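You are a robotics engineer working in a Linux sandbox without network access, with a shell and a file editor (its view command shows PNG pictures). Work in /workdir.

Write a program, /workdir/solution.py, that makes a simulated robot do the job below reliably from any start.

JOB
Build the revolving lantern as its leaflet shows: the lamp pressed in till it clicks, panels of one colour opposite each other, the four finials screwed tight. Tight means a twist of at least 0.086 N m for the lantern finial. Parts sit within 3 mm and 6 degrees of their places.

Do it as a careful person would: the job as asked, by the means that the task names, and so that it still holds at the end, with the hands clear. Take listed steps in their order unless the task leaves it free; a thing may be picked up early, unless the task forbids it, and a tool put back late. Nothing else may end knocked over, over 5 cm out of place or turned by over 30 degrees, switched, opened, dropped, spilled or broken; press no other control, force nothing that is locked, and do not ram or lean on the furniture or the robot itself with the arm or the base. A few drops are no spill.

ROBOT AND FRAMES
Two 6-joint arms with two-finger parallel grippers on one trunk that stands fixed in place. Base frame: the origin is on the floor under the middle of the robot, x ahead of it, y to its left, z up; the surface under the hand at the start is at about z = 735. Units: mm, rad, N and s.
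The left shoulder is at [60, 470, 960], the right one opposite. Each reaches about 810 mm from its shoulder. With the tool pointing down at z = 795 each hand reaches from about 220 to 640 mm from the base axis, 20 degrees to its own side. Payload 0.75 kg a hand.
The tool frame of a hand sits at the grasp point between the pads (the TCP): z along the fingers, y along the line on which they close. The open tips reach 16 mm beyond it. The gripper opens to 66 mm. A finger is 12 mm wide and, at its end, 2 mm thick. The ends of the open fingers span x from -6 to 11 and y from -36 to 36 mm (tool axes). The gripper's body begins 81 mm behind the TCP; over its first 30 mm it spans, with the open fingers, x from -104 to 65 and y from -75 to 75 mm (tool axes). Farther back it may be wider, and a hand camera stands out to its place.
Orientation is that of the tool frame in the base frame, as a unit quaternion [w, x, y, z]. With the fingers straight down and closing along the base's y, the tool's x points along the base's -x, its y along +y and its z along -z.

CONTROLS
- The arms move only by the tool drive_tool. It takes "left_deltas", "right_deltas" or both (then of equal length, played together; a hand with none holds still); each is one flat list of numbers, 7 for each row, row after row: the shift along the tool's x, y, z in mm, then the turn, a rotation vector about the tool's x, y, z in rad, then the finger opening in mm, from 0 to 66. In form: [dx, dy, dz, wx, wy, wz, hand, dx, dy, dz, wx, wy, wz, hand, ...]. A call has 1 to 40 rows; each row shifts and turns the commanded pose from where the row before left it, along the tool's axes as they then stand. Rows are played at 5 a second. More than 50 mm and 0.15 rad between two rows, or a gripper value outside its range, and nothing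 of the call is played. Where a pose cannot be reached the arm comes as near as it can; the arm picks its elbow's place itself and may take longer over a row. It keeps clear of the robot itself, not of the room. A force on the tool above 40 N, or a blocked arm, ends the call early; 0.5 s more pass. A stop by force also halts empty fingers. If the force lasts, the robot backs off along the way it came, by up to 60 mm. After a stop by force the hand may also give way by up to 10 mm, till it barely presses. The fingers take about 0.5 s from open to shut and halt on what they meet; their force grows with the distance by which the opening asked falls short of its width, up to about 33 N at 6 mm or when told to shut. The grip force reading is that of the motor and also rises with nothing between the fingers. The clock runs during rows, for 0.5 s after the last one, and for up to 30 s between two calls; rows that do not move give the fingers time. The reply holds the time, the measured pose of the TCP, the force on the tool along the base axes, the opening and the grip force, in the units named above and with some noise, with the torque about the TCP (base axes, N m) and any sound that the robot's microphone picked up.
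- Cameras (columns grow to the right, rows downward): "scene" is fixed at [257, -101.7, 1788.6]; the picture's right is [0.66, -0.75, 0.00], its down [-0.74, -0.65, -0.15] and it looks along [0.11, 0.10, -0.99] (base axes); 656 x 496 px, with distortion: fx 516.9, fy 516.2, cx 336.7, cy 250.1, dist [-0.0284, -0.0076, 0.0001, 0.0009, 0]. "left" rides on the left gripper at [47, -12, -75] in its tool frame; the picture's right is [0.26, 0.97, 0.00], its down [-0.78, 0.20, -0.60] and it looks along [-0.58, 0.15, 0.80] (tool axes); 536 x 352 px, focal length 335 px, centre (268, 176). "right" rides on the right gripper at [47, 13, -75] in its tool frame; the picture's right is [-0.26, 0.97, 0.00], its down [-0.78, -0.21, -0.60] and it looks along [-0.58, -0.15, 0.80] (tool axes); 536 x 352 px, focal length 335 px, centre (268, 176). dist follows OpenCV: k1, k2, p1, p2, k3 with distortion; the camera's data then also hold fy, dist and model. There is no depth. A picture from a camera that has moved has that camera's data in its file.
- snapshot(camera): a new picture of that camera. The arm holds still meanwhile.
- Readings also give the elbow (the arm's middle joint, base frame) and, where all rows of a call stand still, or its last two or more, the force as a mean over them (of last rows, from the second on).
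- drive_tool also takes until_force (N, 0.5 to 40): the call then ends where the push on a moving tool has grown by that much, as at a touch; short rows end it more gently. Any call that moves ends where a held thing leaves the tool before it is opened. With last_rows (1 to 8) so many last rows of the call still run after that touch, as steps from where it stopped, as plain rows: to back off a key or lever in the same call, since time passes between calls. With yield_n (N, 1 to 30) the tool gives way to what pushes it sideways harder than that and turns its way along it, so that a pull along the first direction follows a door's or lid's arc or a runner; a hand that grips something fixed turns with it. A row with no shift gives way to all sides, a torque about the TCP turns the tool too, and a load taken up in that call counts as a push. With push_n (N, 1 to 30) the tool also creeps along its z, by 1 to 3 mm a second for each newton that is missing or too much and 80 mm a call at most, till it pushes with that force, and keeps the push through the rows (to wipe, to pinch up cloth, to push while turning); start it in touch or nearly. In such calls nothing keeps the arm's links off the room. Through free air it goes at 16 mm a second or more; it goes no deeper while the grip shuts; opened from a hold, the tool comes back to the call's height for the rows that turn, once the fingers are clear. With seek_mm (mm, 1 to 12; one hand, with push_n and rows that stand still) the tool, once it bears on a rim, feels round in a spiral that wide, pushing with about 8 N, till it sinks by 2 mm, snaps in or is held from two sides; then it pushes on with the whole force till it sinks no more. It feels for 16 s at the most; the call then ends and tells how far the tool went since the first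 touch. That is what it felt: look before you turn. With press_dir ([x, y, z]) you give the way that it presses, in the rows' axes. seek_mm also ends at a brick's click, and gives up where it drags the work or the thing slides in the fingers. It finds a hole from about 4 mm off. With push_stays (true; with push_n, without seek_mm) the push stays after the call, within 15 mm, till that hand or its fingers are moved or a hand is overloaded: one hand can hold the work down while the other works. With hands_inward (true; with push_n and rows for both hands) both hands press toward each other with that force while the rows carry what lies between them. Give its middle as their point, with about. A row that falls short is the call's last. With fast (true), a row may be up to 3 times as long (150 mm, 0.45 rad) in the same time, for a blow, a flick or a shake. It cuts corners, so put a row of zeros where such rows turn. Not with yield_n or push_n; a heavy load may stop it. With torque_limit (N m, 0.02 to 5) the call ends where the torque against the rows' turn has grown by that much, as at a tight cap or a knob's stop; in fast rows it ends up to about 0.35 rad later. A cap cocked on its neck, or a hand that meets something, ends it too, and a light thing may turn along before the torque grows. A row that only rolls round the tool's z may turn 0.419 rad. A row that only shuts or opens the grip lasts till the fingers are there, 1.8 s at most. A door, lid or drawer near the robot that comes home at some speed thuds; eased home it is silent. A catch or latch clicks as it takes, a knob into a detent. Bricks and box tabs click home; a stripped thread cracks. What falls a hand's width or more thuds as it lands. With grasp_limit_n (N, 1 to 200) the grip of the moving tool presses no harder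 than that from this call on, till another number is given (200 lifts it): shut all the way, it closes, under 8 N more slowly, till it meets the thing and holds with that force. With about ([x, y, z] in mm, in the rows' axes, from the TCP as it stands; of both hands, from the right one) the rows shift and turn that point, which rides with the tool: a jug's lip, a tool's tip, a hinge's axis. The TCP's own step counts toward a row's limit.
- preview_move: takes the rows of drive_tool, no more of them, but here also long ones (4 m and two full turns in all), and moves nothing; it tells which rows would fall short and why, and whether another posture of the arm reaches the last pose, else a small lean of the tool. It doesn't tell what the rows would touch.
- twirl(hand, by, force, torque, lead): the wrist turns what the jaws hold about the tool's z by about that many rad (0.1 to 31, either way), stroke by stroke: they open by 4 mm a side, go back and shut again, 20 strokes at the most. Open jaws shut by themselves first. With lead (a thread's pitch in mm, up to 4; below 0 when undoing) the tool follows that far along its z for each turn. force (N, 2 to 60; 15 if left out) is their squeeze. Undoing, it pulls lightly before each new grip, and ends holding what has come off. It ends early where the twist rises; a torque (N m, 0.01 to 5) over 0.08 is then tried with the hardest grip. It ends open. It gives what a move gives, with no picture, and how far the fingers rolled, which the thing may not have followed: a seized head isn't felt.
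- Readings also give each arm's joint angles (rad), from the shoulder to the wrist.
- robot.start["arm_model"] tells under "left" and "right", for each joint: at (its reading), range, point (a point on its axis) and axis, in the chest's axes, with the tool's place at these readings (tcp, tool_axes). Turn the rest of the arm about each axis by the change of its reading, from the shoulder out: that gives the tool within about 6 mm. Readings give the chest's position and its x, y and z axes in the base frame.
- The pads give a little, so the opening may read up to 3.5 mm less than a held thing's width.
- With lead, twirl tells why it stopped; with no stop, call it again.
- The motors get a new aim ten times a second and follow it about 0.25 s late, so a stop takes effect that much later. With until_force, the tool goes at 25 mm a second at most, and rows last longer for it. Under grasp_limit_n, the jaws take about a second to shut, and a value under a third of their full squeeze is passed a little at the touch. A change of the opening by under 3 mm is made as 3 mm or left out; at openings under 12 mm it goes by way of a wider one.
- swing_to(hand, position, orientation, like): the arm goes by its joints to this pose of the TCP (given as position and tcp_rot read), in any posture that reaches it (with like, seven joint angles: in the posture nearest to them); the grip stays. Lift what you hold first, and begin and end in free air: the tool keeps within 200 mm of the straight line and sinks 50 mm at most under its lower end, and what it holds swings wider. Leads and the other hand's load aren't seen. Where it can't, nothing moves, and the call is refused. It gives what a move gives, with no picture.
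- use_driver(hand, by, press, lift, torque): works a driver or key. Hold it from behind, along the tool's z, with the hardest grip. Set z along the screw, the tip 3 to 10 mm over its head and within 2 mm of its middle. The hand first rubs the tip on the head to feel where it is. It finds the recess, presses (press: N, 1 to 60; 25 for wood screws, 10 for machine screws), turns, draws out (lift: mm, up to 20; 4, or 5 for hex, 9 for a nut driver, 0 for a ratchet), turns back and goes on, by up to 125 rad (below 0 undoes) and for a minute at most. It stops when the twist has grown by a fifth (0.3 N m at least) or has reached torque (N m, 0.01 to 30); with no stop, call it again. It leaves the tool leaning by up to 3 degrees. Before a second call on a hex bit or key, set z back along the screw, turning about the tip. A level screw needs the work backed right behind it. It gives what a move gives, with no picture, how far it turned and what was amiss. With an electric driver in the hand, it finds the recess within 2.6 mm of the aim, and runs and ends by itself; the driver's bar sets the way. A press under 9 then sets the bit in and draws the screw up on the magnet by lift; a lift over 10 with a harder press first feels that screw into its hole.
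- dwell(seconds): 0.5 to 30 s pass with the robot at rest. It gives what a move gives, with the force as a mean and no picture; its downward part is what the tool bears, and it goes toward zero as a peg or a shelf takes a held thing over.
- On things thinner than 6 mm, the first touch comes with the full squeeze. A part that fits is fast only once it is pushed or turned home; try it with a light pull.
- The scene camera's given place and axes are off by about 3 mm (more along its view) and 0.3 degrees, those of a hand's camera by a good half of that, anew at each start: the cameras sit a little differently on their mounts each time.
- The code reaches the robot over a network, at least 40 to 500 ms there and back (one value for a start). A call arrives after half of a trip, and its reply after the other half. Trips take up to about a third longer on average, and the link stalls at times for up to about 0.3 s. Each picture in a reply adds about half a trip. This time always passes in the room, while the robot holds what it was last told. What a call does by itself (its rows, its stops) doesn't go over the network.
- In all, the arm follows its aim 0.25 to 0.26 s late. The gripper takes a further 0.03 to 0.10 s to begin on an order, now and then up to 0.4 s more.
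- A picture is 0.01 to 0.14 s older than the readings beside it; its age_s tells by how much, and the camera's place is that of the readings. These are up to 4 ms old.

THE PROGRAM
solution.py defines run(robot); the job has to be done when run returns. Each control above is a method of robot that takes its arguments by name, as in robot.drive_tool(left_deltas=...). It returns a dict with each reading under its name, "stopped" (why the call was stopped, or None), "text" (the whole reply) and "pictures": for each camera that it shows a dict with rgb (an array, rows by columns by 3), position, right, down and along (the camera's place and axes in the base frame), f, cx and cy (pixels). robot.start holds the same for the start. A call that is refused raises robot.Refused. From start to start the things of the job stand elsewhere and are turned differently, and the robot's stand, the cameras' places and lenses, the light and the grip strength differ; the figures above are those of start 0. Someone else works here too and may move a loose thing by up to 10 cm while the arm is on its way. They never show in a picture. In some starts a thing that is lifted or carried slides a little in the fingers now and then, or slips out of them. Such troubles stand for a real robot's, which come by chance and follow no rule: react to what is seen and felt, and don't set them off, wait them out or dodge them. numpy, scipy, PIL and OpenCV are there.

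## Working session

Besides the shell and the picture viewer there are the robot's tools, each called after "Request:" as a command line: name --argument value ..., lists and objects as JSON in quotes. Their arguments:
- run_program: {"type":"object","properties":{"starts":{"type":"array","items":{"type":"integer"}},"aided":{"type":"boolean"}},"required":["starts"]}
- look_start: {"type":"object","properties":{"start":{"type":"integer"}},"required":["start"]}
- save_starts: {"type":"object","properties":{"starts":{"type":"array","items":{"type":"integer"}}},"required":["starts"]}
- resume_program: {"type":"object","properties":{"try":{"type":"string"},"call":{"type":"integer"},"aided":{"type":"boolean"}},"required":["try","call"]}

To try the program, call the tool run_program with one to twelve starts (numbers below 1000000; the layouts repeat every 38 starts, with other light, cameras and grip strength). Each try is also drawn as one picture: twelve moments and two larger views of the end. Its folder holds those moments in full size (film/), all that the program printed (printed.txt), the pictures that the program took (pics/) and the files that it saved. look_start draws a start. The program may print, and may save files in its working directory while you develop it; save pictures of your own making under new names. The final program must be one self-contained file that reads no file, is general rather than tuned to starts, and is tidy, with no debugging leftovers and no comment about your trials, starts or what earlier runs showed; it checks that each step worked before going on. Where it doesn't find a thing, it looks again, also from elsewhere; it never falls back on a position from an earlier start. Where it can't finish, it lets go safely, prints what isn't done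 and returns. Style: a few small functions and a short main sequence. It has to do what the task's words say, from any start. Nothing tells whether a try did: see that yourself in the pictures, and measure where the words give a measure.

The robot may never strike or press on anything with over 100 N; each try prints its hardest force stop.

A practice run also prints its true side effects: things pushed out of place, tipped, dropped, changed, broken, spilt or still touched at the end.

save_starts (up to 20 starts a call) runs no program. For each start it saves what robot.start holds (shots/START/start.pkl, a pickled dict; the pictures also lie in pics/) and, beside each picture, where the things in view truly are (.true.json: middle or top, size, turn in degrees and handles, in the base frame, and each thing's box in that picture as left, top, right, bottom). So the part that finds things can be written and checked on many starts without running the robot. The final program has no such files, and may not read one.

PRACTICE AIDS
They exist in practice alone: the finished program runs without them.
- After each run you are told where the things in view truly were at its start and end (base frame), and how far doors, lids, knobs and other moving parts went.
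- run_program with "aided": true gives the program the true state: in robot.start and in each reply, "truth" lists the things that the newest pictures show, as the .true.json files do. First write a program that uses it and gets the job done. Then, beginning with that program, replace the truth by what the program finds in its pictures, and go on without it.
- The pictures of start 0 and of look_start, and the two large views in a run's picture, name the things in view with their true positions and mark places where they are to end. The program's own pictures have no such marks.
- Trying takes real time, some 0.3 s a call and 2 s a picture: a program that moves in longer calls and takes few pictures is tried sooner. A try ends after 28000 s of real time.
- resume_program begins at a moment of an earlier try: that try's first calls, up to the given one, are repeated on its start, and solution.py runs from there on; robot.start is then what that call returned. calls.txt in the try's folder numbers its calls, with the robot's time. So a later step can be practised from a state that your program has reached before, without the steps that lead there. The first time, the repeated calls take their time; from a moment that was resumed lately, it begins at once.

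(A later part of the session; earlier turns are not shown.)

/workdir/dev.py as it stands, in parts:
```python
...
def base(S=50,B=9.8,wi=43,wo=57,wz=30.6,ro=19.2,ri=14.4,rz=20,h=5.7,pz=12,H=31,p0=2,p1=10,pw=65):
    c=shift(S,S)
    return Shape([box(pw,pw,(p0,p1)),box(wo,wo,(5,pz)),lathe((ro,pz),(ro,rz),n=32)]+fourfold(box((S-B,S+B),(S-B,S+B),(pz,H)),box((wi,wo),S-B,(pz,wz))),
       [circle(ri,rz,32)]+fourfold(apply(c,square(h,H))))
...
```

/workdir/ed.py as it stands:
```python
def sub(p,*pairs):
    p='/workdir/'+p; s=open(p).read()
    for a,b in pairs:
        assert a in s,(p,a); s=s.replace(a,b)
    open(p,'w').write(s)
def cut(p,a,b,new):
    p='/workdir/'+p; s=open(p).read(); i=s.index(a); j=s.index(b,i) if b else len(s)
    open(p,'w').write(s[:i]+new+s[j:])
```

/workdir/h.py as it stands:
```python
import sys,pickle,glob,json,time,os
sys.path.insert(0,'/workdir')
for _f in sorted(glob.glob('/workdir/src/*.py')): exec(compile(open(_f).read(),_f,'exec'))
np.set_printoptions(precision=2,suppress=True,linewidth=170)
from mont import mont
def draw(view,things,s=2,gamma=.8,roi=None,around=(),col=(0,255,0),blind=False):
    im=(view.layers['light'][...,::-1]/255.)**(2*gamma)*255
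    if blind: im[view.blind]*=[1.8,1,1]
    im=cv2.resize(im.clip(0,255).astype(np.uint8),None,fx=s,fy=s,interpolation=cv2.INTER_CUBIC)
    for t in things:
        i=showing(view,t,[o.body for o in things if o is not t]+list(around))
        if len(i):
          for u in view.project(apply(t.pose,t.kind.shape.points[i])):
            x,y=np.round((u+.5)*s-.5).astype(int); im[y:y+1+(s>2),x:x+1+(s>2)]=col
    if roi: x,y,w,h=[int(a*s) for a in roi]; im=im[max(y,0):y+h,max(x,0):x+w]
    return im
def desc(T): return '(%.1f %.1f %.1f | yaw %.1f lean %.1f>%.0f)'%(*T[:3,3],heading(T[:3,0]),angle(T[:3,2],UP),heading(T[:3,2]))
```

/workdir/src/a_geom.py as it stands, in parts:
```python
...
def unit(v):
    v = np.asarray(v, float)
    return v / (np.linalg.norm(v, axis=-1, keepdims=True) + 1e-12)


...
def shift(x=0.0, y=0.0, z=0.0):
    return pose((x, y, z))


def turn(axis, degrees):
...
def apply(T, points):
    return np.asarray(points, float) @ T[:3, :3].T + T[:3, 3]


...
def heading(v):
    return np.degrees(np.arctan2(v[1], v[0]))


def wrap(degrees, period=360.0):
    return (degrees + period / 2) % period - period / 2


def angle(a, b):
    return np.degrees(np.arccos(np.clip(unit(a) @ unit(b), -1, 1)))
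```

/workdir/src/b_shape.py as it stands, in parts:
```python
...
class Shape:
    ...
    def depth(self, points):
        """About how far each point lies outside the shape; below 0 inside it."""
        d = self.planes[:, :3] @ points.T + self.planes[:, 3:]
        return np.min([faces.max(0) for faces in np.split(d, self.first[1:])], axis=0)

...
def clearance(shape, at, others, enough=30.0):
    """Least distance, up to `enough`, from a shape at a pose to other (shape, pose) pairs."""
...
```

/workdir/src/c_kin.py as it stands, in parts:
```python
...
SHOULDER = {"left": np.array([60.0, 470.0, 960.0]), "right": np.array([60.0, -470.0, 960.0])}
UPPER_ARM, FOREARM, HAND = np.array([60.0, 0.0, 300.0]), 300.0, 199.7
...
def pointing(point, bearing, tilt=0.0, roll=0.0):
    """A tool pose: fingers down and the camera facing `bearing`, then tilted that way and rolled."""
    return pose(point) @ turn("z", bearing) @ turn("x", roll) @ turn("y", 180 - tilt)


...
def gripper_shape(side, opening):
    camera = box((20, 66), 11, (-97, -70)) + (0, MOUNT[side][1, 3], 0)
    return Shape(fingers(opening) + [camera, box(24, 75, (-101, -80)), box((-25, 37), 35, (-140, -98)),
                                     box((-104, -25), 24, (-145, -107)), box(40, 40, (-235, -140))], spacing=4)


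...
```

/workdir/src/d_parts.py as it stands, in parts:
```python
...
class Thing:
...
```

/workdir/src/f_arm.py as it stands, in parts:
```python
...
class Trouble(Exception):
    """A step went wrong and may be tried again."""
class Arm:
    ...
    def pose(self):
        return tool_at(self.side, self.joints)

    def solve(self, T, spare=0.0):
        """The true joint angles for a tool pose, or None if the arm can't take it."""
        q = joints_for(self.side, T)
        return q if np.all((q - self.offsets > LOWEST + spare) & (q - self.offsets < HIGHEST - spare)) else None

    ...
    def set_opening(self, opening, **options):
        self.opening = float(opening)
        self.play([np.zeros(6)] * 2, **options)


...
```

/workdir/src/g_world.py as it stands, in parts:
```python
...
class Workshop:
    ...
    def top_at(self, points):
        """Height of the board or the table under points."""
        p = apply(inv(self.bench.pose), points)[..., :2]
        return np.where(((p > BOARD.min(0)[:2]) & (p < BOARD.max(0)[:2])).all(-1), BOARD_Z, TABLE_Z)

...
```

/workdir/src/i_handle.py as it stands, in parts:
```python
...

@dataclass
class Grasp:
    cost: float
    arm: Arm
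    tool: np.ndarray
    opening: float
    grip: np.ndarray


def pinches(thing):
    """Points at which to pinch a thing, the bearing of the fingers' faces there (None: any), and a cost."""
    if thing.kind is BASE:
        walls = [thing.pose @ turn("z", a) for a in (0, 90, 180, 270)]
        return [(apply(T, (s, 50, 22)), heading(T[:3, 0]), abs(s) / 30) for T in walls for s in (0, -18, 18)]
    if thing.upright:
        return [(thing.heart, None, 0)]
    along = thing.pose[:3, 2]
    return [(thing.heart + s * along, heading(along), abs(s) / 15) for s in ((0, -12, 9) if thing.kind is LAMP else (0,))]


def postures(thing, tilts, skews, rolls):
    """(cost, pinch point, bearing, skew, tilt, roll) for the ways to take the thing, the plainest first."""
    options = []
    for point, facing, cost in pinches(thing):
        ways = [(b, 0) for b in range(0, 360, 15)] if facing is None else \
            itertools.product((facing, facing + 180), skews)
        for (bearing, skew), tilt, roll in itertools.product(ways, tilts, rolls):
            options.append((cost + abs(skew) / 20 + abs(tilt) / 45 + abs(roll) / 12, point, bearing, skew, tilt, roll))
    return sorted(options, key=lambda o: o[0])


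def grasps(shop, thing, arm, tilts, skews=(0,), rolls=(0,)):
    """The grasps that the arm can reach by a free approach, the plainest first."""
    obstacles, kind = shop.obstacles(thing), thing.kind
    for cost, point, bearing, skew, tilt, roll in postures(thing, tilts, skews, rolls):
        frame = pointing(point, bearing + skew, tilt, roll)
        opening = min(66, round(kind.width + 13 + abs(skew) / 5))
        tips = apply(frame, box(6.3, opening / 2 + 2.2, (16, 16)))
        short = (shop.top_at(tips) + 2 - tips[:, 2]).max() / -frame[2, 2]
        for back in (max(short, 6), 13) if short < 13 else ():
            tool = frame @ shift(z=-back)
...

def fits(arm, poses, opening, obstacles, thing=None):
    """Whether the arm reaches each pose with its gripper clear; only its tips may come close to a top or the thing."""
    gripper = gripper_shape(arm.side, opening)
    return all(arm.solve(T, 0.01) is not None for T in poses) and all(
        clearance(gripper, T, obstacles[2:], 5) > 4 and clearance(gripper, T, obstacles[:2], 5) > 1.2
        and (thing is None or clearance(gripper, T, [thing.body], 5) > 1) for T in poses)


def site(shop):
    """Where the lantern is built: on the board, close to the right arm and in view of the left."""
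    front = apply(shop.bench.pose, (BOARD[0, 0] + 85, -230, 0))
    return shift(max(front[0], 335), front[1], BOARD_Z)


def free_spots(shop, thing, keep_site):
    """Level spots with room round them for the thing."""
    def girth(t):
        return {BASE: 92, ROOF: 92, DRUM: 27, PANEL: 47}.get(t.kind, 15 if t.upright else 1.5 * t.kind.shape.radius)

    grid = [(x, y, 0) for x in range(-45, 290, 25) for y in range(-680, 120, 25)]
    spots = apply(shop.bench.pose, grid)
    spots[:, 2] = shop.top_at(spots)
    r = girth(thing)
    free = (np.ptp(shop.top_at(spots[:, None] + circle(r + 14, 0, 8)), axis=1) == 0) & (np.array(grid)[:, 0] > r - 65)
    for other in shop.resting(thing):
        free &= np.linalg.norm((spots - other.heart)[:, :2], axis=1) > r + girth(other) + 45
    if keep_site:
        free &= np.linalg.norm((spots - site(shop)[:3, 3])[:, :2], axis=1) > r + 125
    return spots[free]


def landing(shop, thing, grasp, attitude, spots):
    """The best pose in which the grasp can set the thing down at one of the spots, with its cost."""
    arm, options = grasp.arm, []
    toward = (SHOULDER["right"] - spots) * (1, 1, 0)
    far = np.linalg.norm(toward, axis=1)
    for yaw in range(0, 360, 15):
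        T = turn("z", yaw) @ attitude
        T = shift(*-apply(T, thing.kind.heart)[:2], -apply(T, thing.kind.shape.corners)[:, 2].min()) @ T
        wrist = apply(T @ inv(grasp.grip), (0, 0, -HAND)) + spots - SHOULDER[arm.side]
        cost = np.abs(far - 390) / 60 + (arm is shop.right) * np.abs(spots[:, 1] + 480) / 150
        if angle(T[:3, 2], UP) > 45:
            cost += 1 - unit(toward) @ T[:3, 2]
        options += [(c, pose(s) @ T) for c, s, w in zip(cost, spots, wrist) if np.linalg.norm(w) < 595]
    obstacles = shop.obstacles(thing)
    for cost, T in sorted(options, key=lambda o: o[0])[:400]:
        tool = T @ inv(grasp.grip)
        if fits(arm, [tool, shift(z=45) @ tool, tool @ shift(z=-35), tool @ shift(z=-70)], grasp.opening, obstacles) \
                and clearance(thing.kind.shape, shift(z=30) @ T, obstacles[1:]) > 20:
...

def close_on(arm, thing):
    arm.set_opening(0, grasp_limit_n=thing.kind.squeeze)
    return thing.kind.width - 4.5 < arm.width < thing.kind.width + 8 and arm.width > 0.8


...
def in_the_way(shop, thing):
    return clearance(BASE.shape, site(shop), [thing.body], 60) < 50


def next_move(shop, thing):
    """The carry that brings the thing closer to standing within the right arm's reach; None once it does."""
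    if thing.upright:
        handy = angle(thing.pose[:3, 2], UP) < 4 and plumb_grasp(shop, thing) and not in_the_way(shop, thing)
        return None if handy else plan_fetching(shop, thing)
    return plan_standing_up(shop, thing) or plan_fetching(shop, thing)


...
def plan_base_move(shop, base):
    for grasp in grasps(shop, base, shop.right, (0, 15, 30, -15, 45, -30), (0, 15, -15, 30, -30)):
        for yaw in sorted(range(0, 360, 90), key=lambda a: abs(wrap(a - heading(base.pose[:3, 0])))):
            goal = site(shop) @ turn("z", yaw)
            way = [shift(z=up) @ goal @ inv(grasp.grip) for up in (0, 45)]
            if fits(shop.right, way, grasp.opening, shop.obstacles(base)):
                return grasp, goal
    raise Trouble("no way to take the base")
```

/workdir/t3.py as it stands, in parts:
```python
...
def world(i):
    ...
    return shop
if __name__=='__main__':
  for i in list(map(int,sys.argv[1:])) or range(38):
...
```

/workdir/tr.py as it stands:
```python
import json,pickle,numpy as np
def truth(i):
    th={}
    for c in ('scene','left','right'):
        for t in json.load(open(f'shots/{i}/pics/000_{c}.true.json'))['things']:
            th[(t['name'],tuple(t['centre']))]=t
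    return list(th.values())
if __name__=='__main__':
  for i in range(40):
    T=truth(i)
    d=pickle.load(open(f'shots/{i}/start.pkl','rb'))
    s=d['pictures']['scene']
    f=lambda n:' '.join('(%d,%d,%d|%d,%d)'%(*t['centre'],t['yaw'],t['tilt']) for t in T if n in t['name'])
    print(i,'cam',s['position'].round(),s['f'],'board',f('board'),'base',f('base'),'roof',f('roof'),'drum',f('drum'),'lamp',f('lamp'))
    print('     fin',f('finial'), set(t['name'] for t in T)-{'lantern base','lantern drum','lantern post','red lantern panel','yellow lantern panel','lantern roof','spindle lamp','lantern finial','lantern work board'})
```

```bash
cd /workdir && sed -i 's/^HIGHEST = .*/HIGHEST = np.array([1.5, 1.2, 2.7, 2.6, 2.05, 2.85])/; s/^LOWEST = .*/LOWEST = np.array([-1.5, -0.9, 0.45, -2.6, 0.13, -2.85])/' src/c_kin.py && python - <<'E'
from ed import *
cut('src/i_handle.py','def postures(','def fits(','''def strain(q):
    """How awkward a posture is."""
    return abs(q[3]) / 3 + abs(q[5]) / 12 + max(0, 0.45 - q[4]) * 3


def postures(thing, arm, tilts, skews, rolls):
    """(cost, pinch frame, the same without its skew, opening) for ways to take the thing, the plainest first."""
    options = []
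    for point, facing, cost in pinches(thing):
        ways = [(b, 0) for b in range(0, 360, 15)] if facing is None else \\
            itertools.product((facing, facing + 180), skews)
        for (bearing, skew), tilt, roll in itertools.product(ways, tilts, rolls):
            frame = pointing(point, bearing + skew, tilt, roll)
            q = arm.solve(frame @ shift(z=-10))
            if q is not None:
                options.append((cost + abs(skew) / 20 + abs(tilt) / 45 + abs(roll) / 12 + strain(q), frame,
                                pointing(point, bearing, tilt, roll), round(thing.kind.width + 13 + abs(skew) / 5)))
    return sorted(options, key=lambda o: o[0])


def grasps(shop, thing, arm, tilts, skews=(0,), rolls=(0,), obstacles=None):
    """The grasps that the arm can reach by a free approach, the plainest first."""
    obstacles = obstacles or shop.obstacles(thing)
    for cost, frame, straight, opening in postures(thing, arm, tilts, skews, rolls):
        opening = min(opening, 66)
        tips = apply(frame, box(6.3, opening / 2 + 2.2, (16, 16)))
        short = (shop.top_at(tips) + 2 - tips[:, 2]).max() / -frame[2, 2]
        for back in (max(short, 6), 13) if short < 13 else ():
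            if fits(arm, [frame @ shift(z=-back - d) for d in (0, 23, 46, 70)], opening, obstacles, thing):
                yield Grasp(cost, arm, frame @ shift(z=-back), opening, inv(straight @ shift(z=-back)) @ thing.pose)
                break


''')
cut('src/i_handle.py','def site(','def close_on(','''def site(shop):
    """Where the lantern is built: on the board, close to the right arm and in view of the left."""
    y = max(BOARD[0, 1] + 78, -215 - shop.bench.pose[1, 3])
    return pose(apply(shop.bench.pose, (max(BOARD[0, 0] + 78, 335 - shop.bench.pose[0, 3]), y, 0)),
                shop.bench.pose[:3, :3])


def landings(shop, thing, grasp, attitude):
    """(cost, pose) for the free, level places where the grasp can set the thing down, the handiest first."""
    arm, kind, obstacles, options = grasp.arm, thing.kind, shop.obstacles(thing), []
    spots = apply(shop.bench.pose, [(x, y, 0) for x in range(-50, 300, 25) for y in range(-720, 120, 25)])
    spots[:, 2] = shop.top_at(spots)
    around = obstacles[2:] + [(BASE.shape, site(shop))] * (arm is shop.right)
    for shape, at in around:
        spots = spots[shape.depth(apply(inv(at), spots + 8 * UP)) > 38]
    outward = (spots - SHOULDER["right"]) * (1, 1, 0)
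    far = np.linalg.norm(outward, axis=1)
    for yaw in range(0, 360, 15):
        T = turn("z", yaw) @ attitude
        T = shift(*-apply(T, kind.heart)[:2], -apply(T, kind.shape.corners)[:, 2].min()) @ T
        foot = spots[:, None] + apply(T, kind.shape.corners[::5]) + unit(apply(T, kind.shape.corners[::5])) * 12
        level = (np.ptp(shop.top_at(foot), axis=1) == 0) & (apply(inv(shop.bench.pose), foot)[..., 0].min(1) > -76)
        wrist = apply(T @ inv(grasp.grip), (0, 0, -HAND)) + spots - SHOULDER[arm.side]
        cost = np.abs(far - 370) / 70 + np.abs(spots[:, 1] + 480) / 200
        if T[2, 2] < 0.5:
            cost += np.abs(unit(outward) @ T[:3, 2] - np.where(far < 440, 1, -1))
        options += [(c, pose(s) @ T) for c, s, w in zip(cost[level], spots[level], wrist[level]) if w @ w < 592 ** 2]
    for cost, T in sorted(options, key=lambda o: o[0]):
        tool = T @ inv(grasp.grip)
        q = arm.solve(tool, 0.02)
        way = [tool, shift(z=45) @ tool, tool @ shift(z=-35), tool @ shift(z=-70)]
        if q is not None and strain(q) < 0.6 and clearance(kind.shape, T, around) > 26 \\
                and clearance(kind.shape, shift(z=12) @ T, obstacles[1:2]) > 11 and fits(arm, way, grasp.opening, obstacles):
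            yield cost, T


def raising_grasps(shop, thing, obstacles=None):
    """Grasps of a lying thing at half a right angle, from its top end, so that it can be set on its foot."""
    for grasp in grasps(shop, thing, shop.right, (45, -45, 38, -38, 7, -7), obstacles=obstacles):
        if abs(angle(grasp.tool[:3, 2], -thing.pose[:3, 2]) - 45) < (9 if thing.kind is LAMP else 3):
            yield grasp


def plan_standing_up(shop, thing):
    for grasp in raising_grasps(shop, thing):
        for _, goal in landings(shop, thing, grasp, np.eye(4)):
            return grasp, goal
    return None


def plan_fetching(shop, thing):
    """Any grasp, and a place from which the right arm gets on better."""
    skews = (0, 10, -10, 20, -20, 32, -32, 45, -45) + ((60, -60, 75, -75, 90) if thing.kind is FINIAL else ())
    attitude, obstacles = np.eye(4) if thing.upright else turn("y", 90), shop.obstacles(thing)
    for arm in (shop.right, shop.left):
        ways = grasps(shop, thing, arm, (0, 15, -15, 30, -30, 45, -45, 55, 62), skews, (0, 12, -12, 24, -24))
        for grasp in itertools.islice(ways, 20):
            for _, goal in itertools.islice(landings(shop, thing, grasp, attitude), 12):
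                there = Thing(thing.kind, goal)
                if arm is shop.right and not there.upright:
                    onward = raising_grasps(shop, there, obstacles)
                else:
                    onward = grasps(shop, there, shop.right, (0, 20, -20) if arm is shop.left else (0,), obstacles=obstacles)
                if any(onward):
                    return grasp, goal
    raise Trouble(f"no way to take the {thing.kind.name}")


''')
sub('src/i_handle.py',('''        for yaw in sorted(range(0, 360, 90), key=lambda a: abs(wrap(a - heading(base.pose[:3, 0])))):
''','''        for yaw in sorted(range(0, 360, 90), key=lambda a: abs(wrap(a - heading(base.pose[:3, 0])))):
'''),('''[thing.body], 60) < 50''','''[thing.body], 60) < 22'''))
cut('t3.py',"if __name__",None,'''def handy(shop,t):
    o=t.kind.name[0]
    try:
        for n in range(5):
            m=next_move(shop,t)
            if m is None: break
            o+=' %s%.1f'%(m[0].arm.side[0].upper(),m[0].cost); t.pose=m[1]
        else: o+=' LOOP'
    except Trouble as e: o+=' FAIL'
    return o
if __name__=='__main__':
  for i in list(map(int,sys.argv[1:])) or range(38):
    shop=world(i); out=[]; t0=time.time(); base=shop.things[8]
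    loose=sorted(shop.things[9:],key=lambda t:np.linalg.norm(t.heart-SHOULDER['right']))
    first=[t for t in loose if in_the_way(shop,t)]
    out+=[handy(shop,t) for t in first]
    try: g,base.pose=plan_base_move(shop,base); out.append('BASE %.1f'%g.cost)
    except Trouble: out.append('BASE FAIL')
    out+=[handy(shop,t) for t in loose if t not in first]
    print(i,'|'.join(out),'%.0fs'%(time.time()-t0),flush=True)
''')
E
(timeout 570 python t3.py $(seq 0 18) > o1.txt &  timeout 570 python t3.py $(seq 19 37) > o2.txt; wait); cat o1.txt o2.txt
```

```text
0 d R0.0|f R0.0 R1.0|BASE 0.0|r|f R1.1 R1.0|f R2.4 R1.4|l FAIL 4s
1 d R0.0|f R1.4|r R0.0|BASE 0.5|f R0.1 R1.0|f R0.1 R1.0|l L1.0 R1.7|f R1.4 R1.5 2s
2 f R1.3|f R0.1 R1.0|l R1.3|r R0.0|BASE 0.8|f R3.1 R1.1|f R0.1 R1.1|d 1s
3 f R1.5|d R0.0|BASE 0.0|f R1.9|f R0.5 R1.1|r|l R1.8|f R1.9 R1.2 1s
4 l R1.3|r R0.0|f R1.4|BASE 0.9|f R0.1 R1.0|f R0.0 R1.1|d R0.4|f R0.5 R1.2 1s
5 l R1.0|d R0.0|f R1.4|BASE 0.4|f R0.1 R1.1|f R3.1 R1.1|f|r 1s
6 f R1.3|BASE 0.0|r|f R0.0 R1.0|f R1.4|f R3.0 R1.1|l R2.9 R1.0|d L0.2 1s
7 l R1.3|BASE 0.5|f R1.5|d|f R0.9 R1.0|r|f R0.1 R1.0|f R0.9 R1.1 1s
8 f R1.5|r R0.0|BASE 0.7|f R0.1 R1.0|d|f R2.0 R1.1|f L1.6 R1.4|l L0.6 R0.9 R1.0 3s
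9 d R0.0|l R0.9|BASE 0.1|f R0.0 R1.0|f R1.4|r|f R0.0 R1.0|f R4.7 R1.1 1s
10 f R1.4|f R0.0 R1.1|d R0.0|BASE 0.1|f R0.0 R1.1|f R0.1 R1.1|r|l L0.6 R1.2 1s
11 f R1.3|f R0.1 R1.0|BASE 0.4|d|f R0.0 R1.0|r|f R0.9 R1.4|l FAIL 2s
12 f R1.4|f R1.6|d R0.0|BASE 0.1|f R1.3|f R0.1 R1.1|r|l L0.0 R1.5 1s
13 d R0.0|f R0.0 R1.0|f R0.1 R1.0|BASE 1.4|f R0.0 R1.0|l R1.1 R0.9|r R0.4|f FAIL 2s
14 f R0.0 R1.0|l R0.9|d R0.0|BASE 0.1|f R0.1 R1.1|f R1.1 R1.1|r|f R1.5 45s
15 d R0.0|f R0.0 R1.1|r R0.0|BASE 0.5|f R3.8 R1.1|f R0.1 R1.0|l R0.4 R0.0 R0.0 R0.0 R0.0 LOOP|f R1.3 8s
16 f R0.1 R1.0|f R0.0 R1.0|d R0.0|BASE 0.7|f R0.5 R1.2|f R0.1 R1.1|r|l L0.5 R0.1 R0.9 2s
17 f R1.4|BASE 0.5|f R0.1 R1.0|l R1.2|f R0.0 R1.1|r|d R2.0|f R0.7 R1.4 1s
18 f R1.1|BASE 0.1|f R0.1 R1.0|d|r|f R0.0 R1.0|f R1.6 R1.0|l L1.2 R0.9 1s
19 d R0.0|f R1.7|f R1.5|BASE 0.9|f R0.1 R1.1|f R1.4|r R0.3|l L1.4 R1.6 2s
20 f R1.0|f R0.0 R1.0|r R0.0|BASE 0.0|d|f R1.4 R1.1|f R2.4 R1.2|l L0.1 R0.0 R0.9 2s
21 l R1.0|BASE 0.0|f R1.5|f R0.1 R1.0|f R0.1 R1.0|r|f FAIL|d R2.7 1s
22 f R1.0|d R0.0|f R0.1 R1.0|BASE 0.1|f R0.1 R1.1|r R0.4|f FAIL|l L1.1 R1.4 1s
23 r R0.0|f R0.1 R1.0|f R0.0 R1.0|BASE 0.0|d|f R0.1 R1.1|l R1.0 R0.9|f R0.1 R1.0 1s
24 l R0.0 R0.9|d R0.0|f R1.8|BASE 0.0|f R1.7|r|f FAIL|f R4.4 R1.2 2s
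25 f R0.0 R1.0|f R0.0 R1.0|l R0.0 R0.9|BASE 0.4|f R0.2 R1.0|f R0.0 R1.1|d|r 1s
26 f R1.7|f R0.1 R1.0|d R0.0|r R0.0|BASE 0.5|f R0.1 R1.1|f FAIL|l FAIL 4s
27 f R1.5|f R1.3|l R0.0 R0.9|f R1.3|BASE 0.7|r|f R0.9 R1.2|d L0.2 1s
28 f R1.1|f R0.1 R1.1|d R0.0|BASE 0.1|r|f R0.1 R1.1|f R0.4 R1.4|l R2.9 R1.0 2s
29 d R0.0|f R1.8|f R1.6|BASE 0.0|f R0.1 R1.0|f R0.5 R1.1|r|l R3.4 R1.1 2s
30 f R0.0 R1.0|d R0.0|f R0.1 R1.0|f R0.2 R1.1|BASE 0.9|f R0.1 R1.1|r|l R1.8 1s
31 f R0.0 R1.0|l R1.6|f R1.1|d R0.0|BASE 0.1|r|f R0.1 R1.1|f R1.6 1s
32 l R1.3|f R0.1 R1.1|r R0.0|BASE 0.9|d|f R0.4 R1.1|f R0.5 R1.1|f R0.4 R1.1 1s
33 f R1.4|f R0.1 R1.0|d R0.0|f R0.1 R1.0|BASE 0.0|r|l R0.0 R0.9|f R1.0 R1.1 1s
34 f R1.2|d R0.0|f R0.0 R1.0|f R0.1 R1.0|BASE 0.0|f R1.7|r|l L2.8 R0.1 R0.8 2s
35 f R0.1 R1.0|f R0.0 R1.0|BASE 0.1|f R0.1 R1.0|d|f R0.0 R1.0|r|l FAIL 5s
36 d R0.0|BASE 0.1|f R0.1 R1.0|l R0.1 R0.8|r|f R0.4 R1.1|f R1.1 R1.1|f R3.7 R1.2 2s
37 d R0.0|f R0.1 R1.0|f R0.6 R1.1|BASE 0.1|f R1.4|f R0.1 R1.0|r|l L0.1 R0.0 R0.8 2s
```

```bash
cd /workdir && cat > t4.py <<'E'
from t3 import *
rng=np.random.default_rng(0)
for i in (0,35,26,11,15):
    shop=world(i); shop.things[8].pose=site(shop); t=[t for t in shop.things if t.kind is LAMP][0]; shop.things=shop.things[:9]+[t]
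    B=inv(shop.bench.pose); print(i,'foot',apply(B@t.pose,[0,0,0]),'tip',apply(B@t.pose,[0,0,97]),'post',shop.bench.pose[:2,3])
    obs=shop.obstacles(t); res=[]
    for n in range(14000):
        arm=shop.arms[n%2]; z=rng.choice([8,15,22,30,48,72]); skew=rng.uniform(-60,60); tilt=rng.uniform(-60,70); roll=rng.uniform(-30,30)*rng.integers(2); fl=rng.choice([0,180])
        F=pointing(apply(t.pose,[0,0,z]),heading(t.pose[:3,2])+fl+skew,tilt,roll); op=int((28 if z<40 else 18 if z<60 else 3)+9+abs(skew)/5)
        tips=apply(F,box(6.3,op/2+2.2,(16,16))); short=(shop.top_at(tips)+2-tips[:,2]).max()/-F[2,2]
        if short>13: continue
        T=F@shift(z=-rng.choice([13,max(short,6)]))
        if arm.solve(T) is None: continue
        g=gripper_shape(arm.side,op); c=clearance(g,T,obs[2:],12)
        if c<2 or clearance(g,T,obs[:2],5)<1.2 or clearance(g,T,[t.body],5)<.5: continue
        ca=min(clearance(g,T@shift(z=-d),obs[2:],12) for d in (23,46,70)); cu=min(clearance(g,shift(z=d)@T,obs[2:],12) for d in (23,46,70))
        res.append((arm.side[0],int(z),int(skew),int(tilt),int(roll),int(fl),round(c),round(ca),round(cu)))
    good=[r for r in res if min(r[6],max(r[7:]))>=4]; print(len(res),len(good))
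    for z in (8,15,22,30,48,72): print('  ',sorted([r for r in good if r[1]==z],key=lambda r:abs(r[2])/20+abs(r[4])/12)[:3])
for i in (13,21,22,24,26):
    shop=world(i); shop.things[8].pose=site(shop); fs=[t for t in shop.things if t.kind is FINIAL]; o=[]
    keep=shop.things[8]
    for t in fs: shop.things=[keep,t]; o.append(handy(shop,t))
    print(i,o)
E
timeout 500 python t4.py
```

```text
0 foot [ 75.59 110.13  14.  ] tip [31.55 23.71 14.  ] post [319.8   53.25]
0 0
   []
   []
   []
   []
   []
   []
35 foot [ 62.09 134.1   14.  ] tip [46.91 38.3  14.  ] post [315.5  41.8]
23 15
   [('l', 8, 4, -52, 0, 180, 5, 11, 5), ('l', 8, 8, 60, 0, 0, 6, 12, 6), ('l', 8, 3, 60, -5, 0, 4, 12, 4)]
   [('l', 15, 13, -48, 0, 180, 4, 4, 4), ('l', 15, 13, -50, 0, 180, 4, 5, 4), ('l', 15, 4, -51, -6, 180, 4, 8, 4)]
   []
   []
   []
   []
26 foot [62.98 81.82 14.  ] tip [ 31.4  173.54  14.  ] post [314.56 112.02]
14 9
   []
   []
   []
   []
   [('l', 48, -15, 53, -9, 180, 6, 11, 6), ('l', 48, -12, -51, 14, 0, 8, 12, 8), ('l', 48, -17, -53, 13, 0, 10, 12, 10)]
   [('l', 72, -5, -55, 0, 0, 5, 12, 5), ('l', 72, 4, -37, 19, 0, 7, 12, 8), ('l', 72, 9, -40, 17, 0, 6, 12, 6)]
11 foot [197.2   -4.28  14.  ] tip [109.29  36.71  14.  ] post [389.12  75.82]
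2 1
   []
   []
   []
   []
   [('l', 48, 2, 13, 17, 180, 4, 8, 4)]
   []
15 foot [ 14.7  -85.69  14.  ] tip [ 86.78 -20.79  14.  ] post [380.12  62.82]
688 662
   [('r', 8, 0, 14, 0, 0, 12, 12, 12), ('l', 8, 0, -3, 0, 180, 8, 10, 9), ('r', 8, 0, -30, 0, 180, 12, 12, 12)]
   [('r', 15, 0, -30, 0, 180, 12, 12, 12), ('r', 15, 0, 57, 0, 0, 12, 12, 12), ('r', 15, 1, 34, 0, 0, 12, 12, 12)]
   [('r', 22, 0, 31, 0, 0, 12, 12, 12), ('l', 22, 0, 10, 0, 0, 5, 9, 7), ('r', 22, 0, -22, 0, 180, 12, 12, 12)]
   [('l', 30, 0, -15, 0, 180, 6, 11, 8), ('l', 30, 0, -14, 0, 180, 5, 10, 8), ('r', 30, 0, 21, 0, 0, 12, 12, 12)]
   [('l', 48, 3, 24, 0, 180, 4, 6, 7)]
   [('l', 72, 1, 9, 0, 180, 4, 9, 8), ('l', 72, -4, -9, 0, 0, 9, 12, 10), ('l', 72, -4, -9, 0, 0, 10, 12, 10)]
13 ['f R0.1 R1.0', 'f L3.8 R0.0 R1.1', 'f R0.0 R1.0', 'f FAIL']
21 ['f R0.1 R1.0', 'f R1.5', 'f L2.4 R0.0 R1.1', 'f R0.1 R1.0']
22 ['f FAIL', 'f R0.1 R1.0', 'f FAIL', 'f R0.1 R1.0']
24 ['f R4.4 R1.1', 'f R1.7', 'f R1.7 R1.1', 'f FAIL']
26 ['f FAIL', 'f FAIL', 'f L0.1 R0.0 R1.1', 'f R1.4']
```

```bash
cd /workdir && python - <<'E'
from ed import *
cut('src/i_handle.py','@dataclass\nclass Grasp','def fits(','''@dataclass
class Grasp:
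    arm: Arm
    tool: np.ndarray
    grip: np.ndarray
    width: float
    opening: int


def pinches(thing):
    """(point, bearing of the fingers' faces or None for any, width, cost) for the places to pinch a thing."""
    kind, along = thing.kind, thing.pose[:3, 2]
    if kind is BASE:
        walls = [thing.pose @ turn("z", a) for a in (0, 90, 180, 270)]
        return [(apply(T, (s, 50, 22)), heading(T[:3, 0]), kind.width, abs(s) / 30) for T in walls for s in (0, -18, 18)]
    if thing.upright:
        return [(thing.heart, None, kind.width, 0)]
    places = [(0, kind.width)] + [(-12, 28), (9, 28), (26, 18), (47, 3), (63, 9)] * (kind is LAMP)
    return [(thing.heart + s * along, heading(along), width, abs(s) / 15) for s, width in places]


def strain(q):
    """How awkward a posture is."""
    return abs(q[3]) / 3 + abs(q[5]) / 12 + max(0, 0.4 - q[4]) * 3


def postures(thing, arm, tilts, skews, rolls):
    """(cost, pinch frame, the same without its skew, width, opening) for ways to take the thing, plainest first."""
    options = []
    for point, facing, width, cost in pinches(thing):
        ways = [(b, 0) for b in range(0, 360, 15)] if facing is None else \\
            itertools.product((facing, facing + 180), skews)
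        for (bearing, skew), tilt, roll in itertools.product(ways, tilts, rolls):
            frame = pointing(point, bearing + skew, tilt, roll)
            q = arm.solve(frame @ shift(z=-10))
            if q is not None:
                options.append((cost + abs(skew) / 20 + abs(tilt) / 45 + abs(roll) / 12 + strain(q), frame,
                                pointing(point, bearing, tilt, roll), width, min(66, round(width + 13 + abs(skew) / 5))))
    return sorted(options, key=lambda o: o[0])


def grasps(shop, thing, arm, tilts, skews=(0,), rolls=(0,), obstacles=None):
    """The grasps that the arm can reach by a free approach, the plainest first."""
    obstacles = obstacles or shop.obstacles(thing)
    for _, frame, straight, width, opening in postures(thing, arm, tilts, skews, rolls):
        tips = apply(frame, box(6.3, opening / 2 + 2.2, (16, 16)))
        short = (shop.top_at(tips) + 2 - tips[:, 2]).max() / -frame[2, 2]
        for back in (max(short, 6), 13) if short < 13 else ():
            if fits(arm, [frame @ shift(z=-back - d) for d in (0, 23, 46, 70)], opening, obstacles, thing):
                yield Grasp(arm, frame @ shift(z=-back), inv(straight @ shift(z=-back)) @ thing.pose, width, opening)
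                break


''')
sub('src/i_handle.py',('''def close_on(arm, thing):
    arm.set_opening(0, grasp_limit_n=thing.kind.squeeze)
    return thing.kind.width - 4.5 < arm.width < thing.kind.width + 8 and arm.width > 0.8
''','''def close_on(arm, thing, width):
    arm.set_opening(0, grasp_limit_n=thing.kind.squeeze)
    return max(width - 6, 0.4) < arm.width < width + 9
'''),('close_on(arm, thing):\n            raise','close_on(arm, thing, grasp.width):\n            raise'),
('(0, 15, -15, 30, -30, 45, -45, 55, 62)','(0, 15, -15, 30, -30, 45, -45, 53, -52, 60)'),
('strain(q) < 0.6','strain(q) < 0.9'),
('''        if abs(angle(grasp.tool[:3, 2], -thing.pose[:3, 2]) - 45) < (9 if thing.kind is LAMP else 3):''',
'''        if abs(angle(grasp.tool[:3, 2], -thing.pose[:3, 2]) - 45) < 9 and grasp.width == thing.kind.width:'''),
('(45, -45, 38, -38, 7, -7)','(45, -45)'),
)
sub('t3.py',("o+=' %s%.1f'%(m[0].arm.side[0].upper(),m[0].cost)","o+=' %s%d'%(m[0].arm.side[0].upper(),angle(m[0].tool[:3,2],-UP)+.5)+('w%d'%m[0].width if m[0].width!=t.kind.width else '')"),("'BASE %.1f'%g.cost","'BASE %d'%angle(g.tool[:3,2],-UP)"))
E
(timeout 570 python t3.py 0 35 26 11 15 > o1.txt &  timeout 570 python t3.py 13 14 21 22 24 > o2.txt; wait); cat o1.txt o2.txt
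cat > t4.py <<'E'
from t3 import *
shop=world(22); shop.things[8].pose=site(shop); t=[t for t in shop.things if t.kind is FINIAL][2]; shop.things=[shop.things[8],t]
print(apply(inv(shop.bench.pose),t.heart))
for arm in shop.arms:
    P=postures(t,arm,(0,15,30,45,-45,53),(0,10,-10,20,-20,32,-32,45,-45,60,-60),(0,12,-12)); G=list(grasps(shop,t,arm,(0,15,30,45,-45,53),(0,10,-10,20,-20,32,-32,45,-45,60,-60),(0,12,-12)))
    print(len(P),len(G),[len(list(itertools.islice(landings(shop,t,g,turn('y',90)),5))) for g in G[:5]])
    for p in P[:6]: print(heading(p[1][:3,2]),angle(p[1][:3,2],-UP),clearance(gripper_shape(arm.side,p[4]),p[1]@shift(z=-12),shop.obstacles(t)))
E
python t4.py
```

```text
0 d R0|f R0 R45|BASE 0|r|f R12 R45|f R45 R45|l R46w9 R45 3s
35 f R0 R45|f R0 R45|BASE 0|f R0 R45|d|f R0 R45|r|l R52w9 R45 3s
26 f R45|f R0 R45|d R0|r R0|BASE 15|f R0 R45|f FAIL|l L32w3 R45 7s
11 f R45|f R0 R45|BASE 15|d|f R0 R45|r|f R30 R45|l L28w18 R0 R45 3s
15 d R0|f R0 R45|r R0|BASE 15|f R0 R45|f R0 R45|l R15 R45|f R45 2s
13 d R0|f R0 R45|f R0 R45|BASE 45|f R0 R45|l R12 R45|r R15|f FAIL 2s
14 f R0 R45|l R0 R45|d R0|BASE 0|f R0 R45|f R30 R45|r|f R45 58s
21 l R45|BASE 0|f R45|f R0 R45|f R0 R45|r|f FAIL|d R60 1s
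22 f R45|d R0|f R0 R45|BASE 0|f R0 R45|r R15|f FAIL|l L12 R0 R0 R0 R0 LOOP 24s
24 l R0 R45|d R0|f R45|BASE 0|f R45|r|f FAIL|f R45 R45 2s
[249.88   2.75   9.3 ]
28 0 []
-55.0 45.000000000114596 -2.411529926544949
-54.99999999999999 45.000000000114596 -2.411529926544949
-55.0 53.000000000086345 -5.0413486621556025
-53.25486643024476 46.238756093074706 -1.483290213638984
-53.25486643024475 46.23875609307469 -1.4832902136389876
-42.999999999999986 45.000000000114596 -4.812820281321626
0 0 []
```

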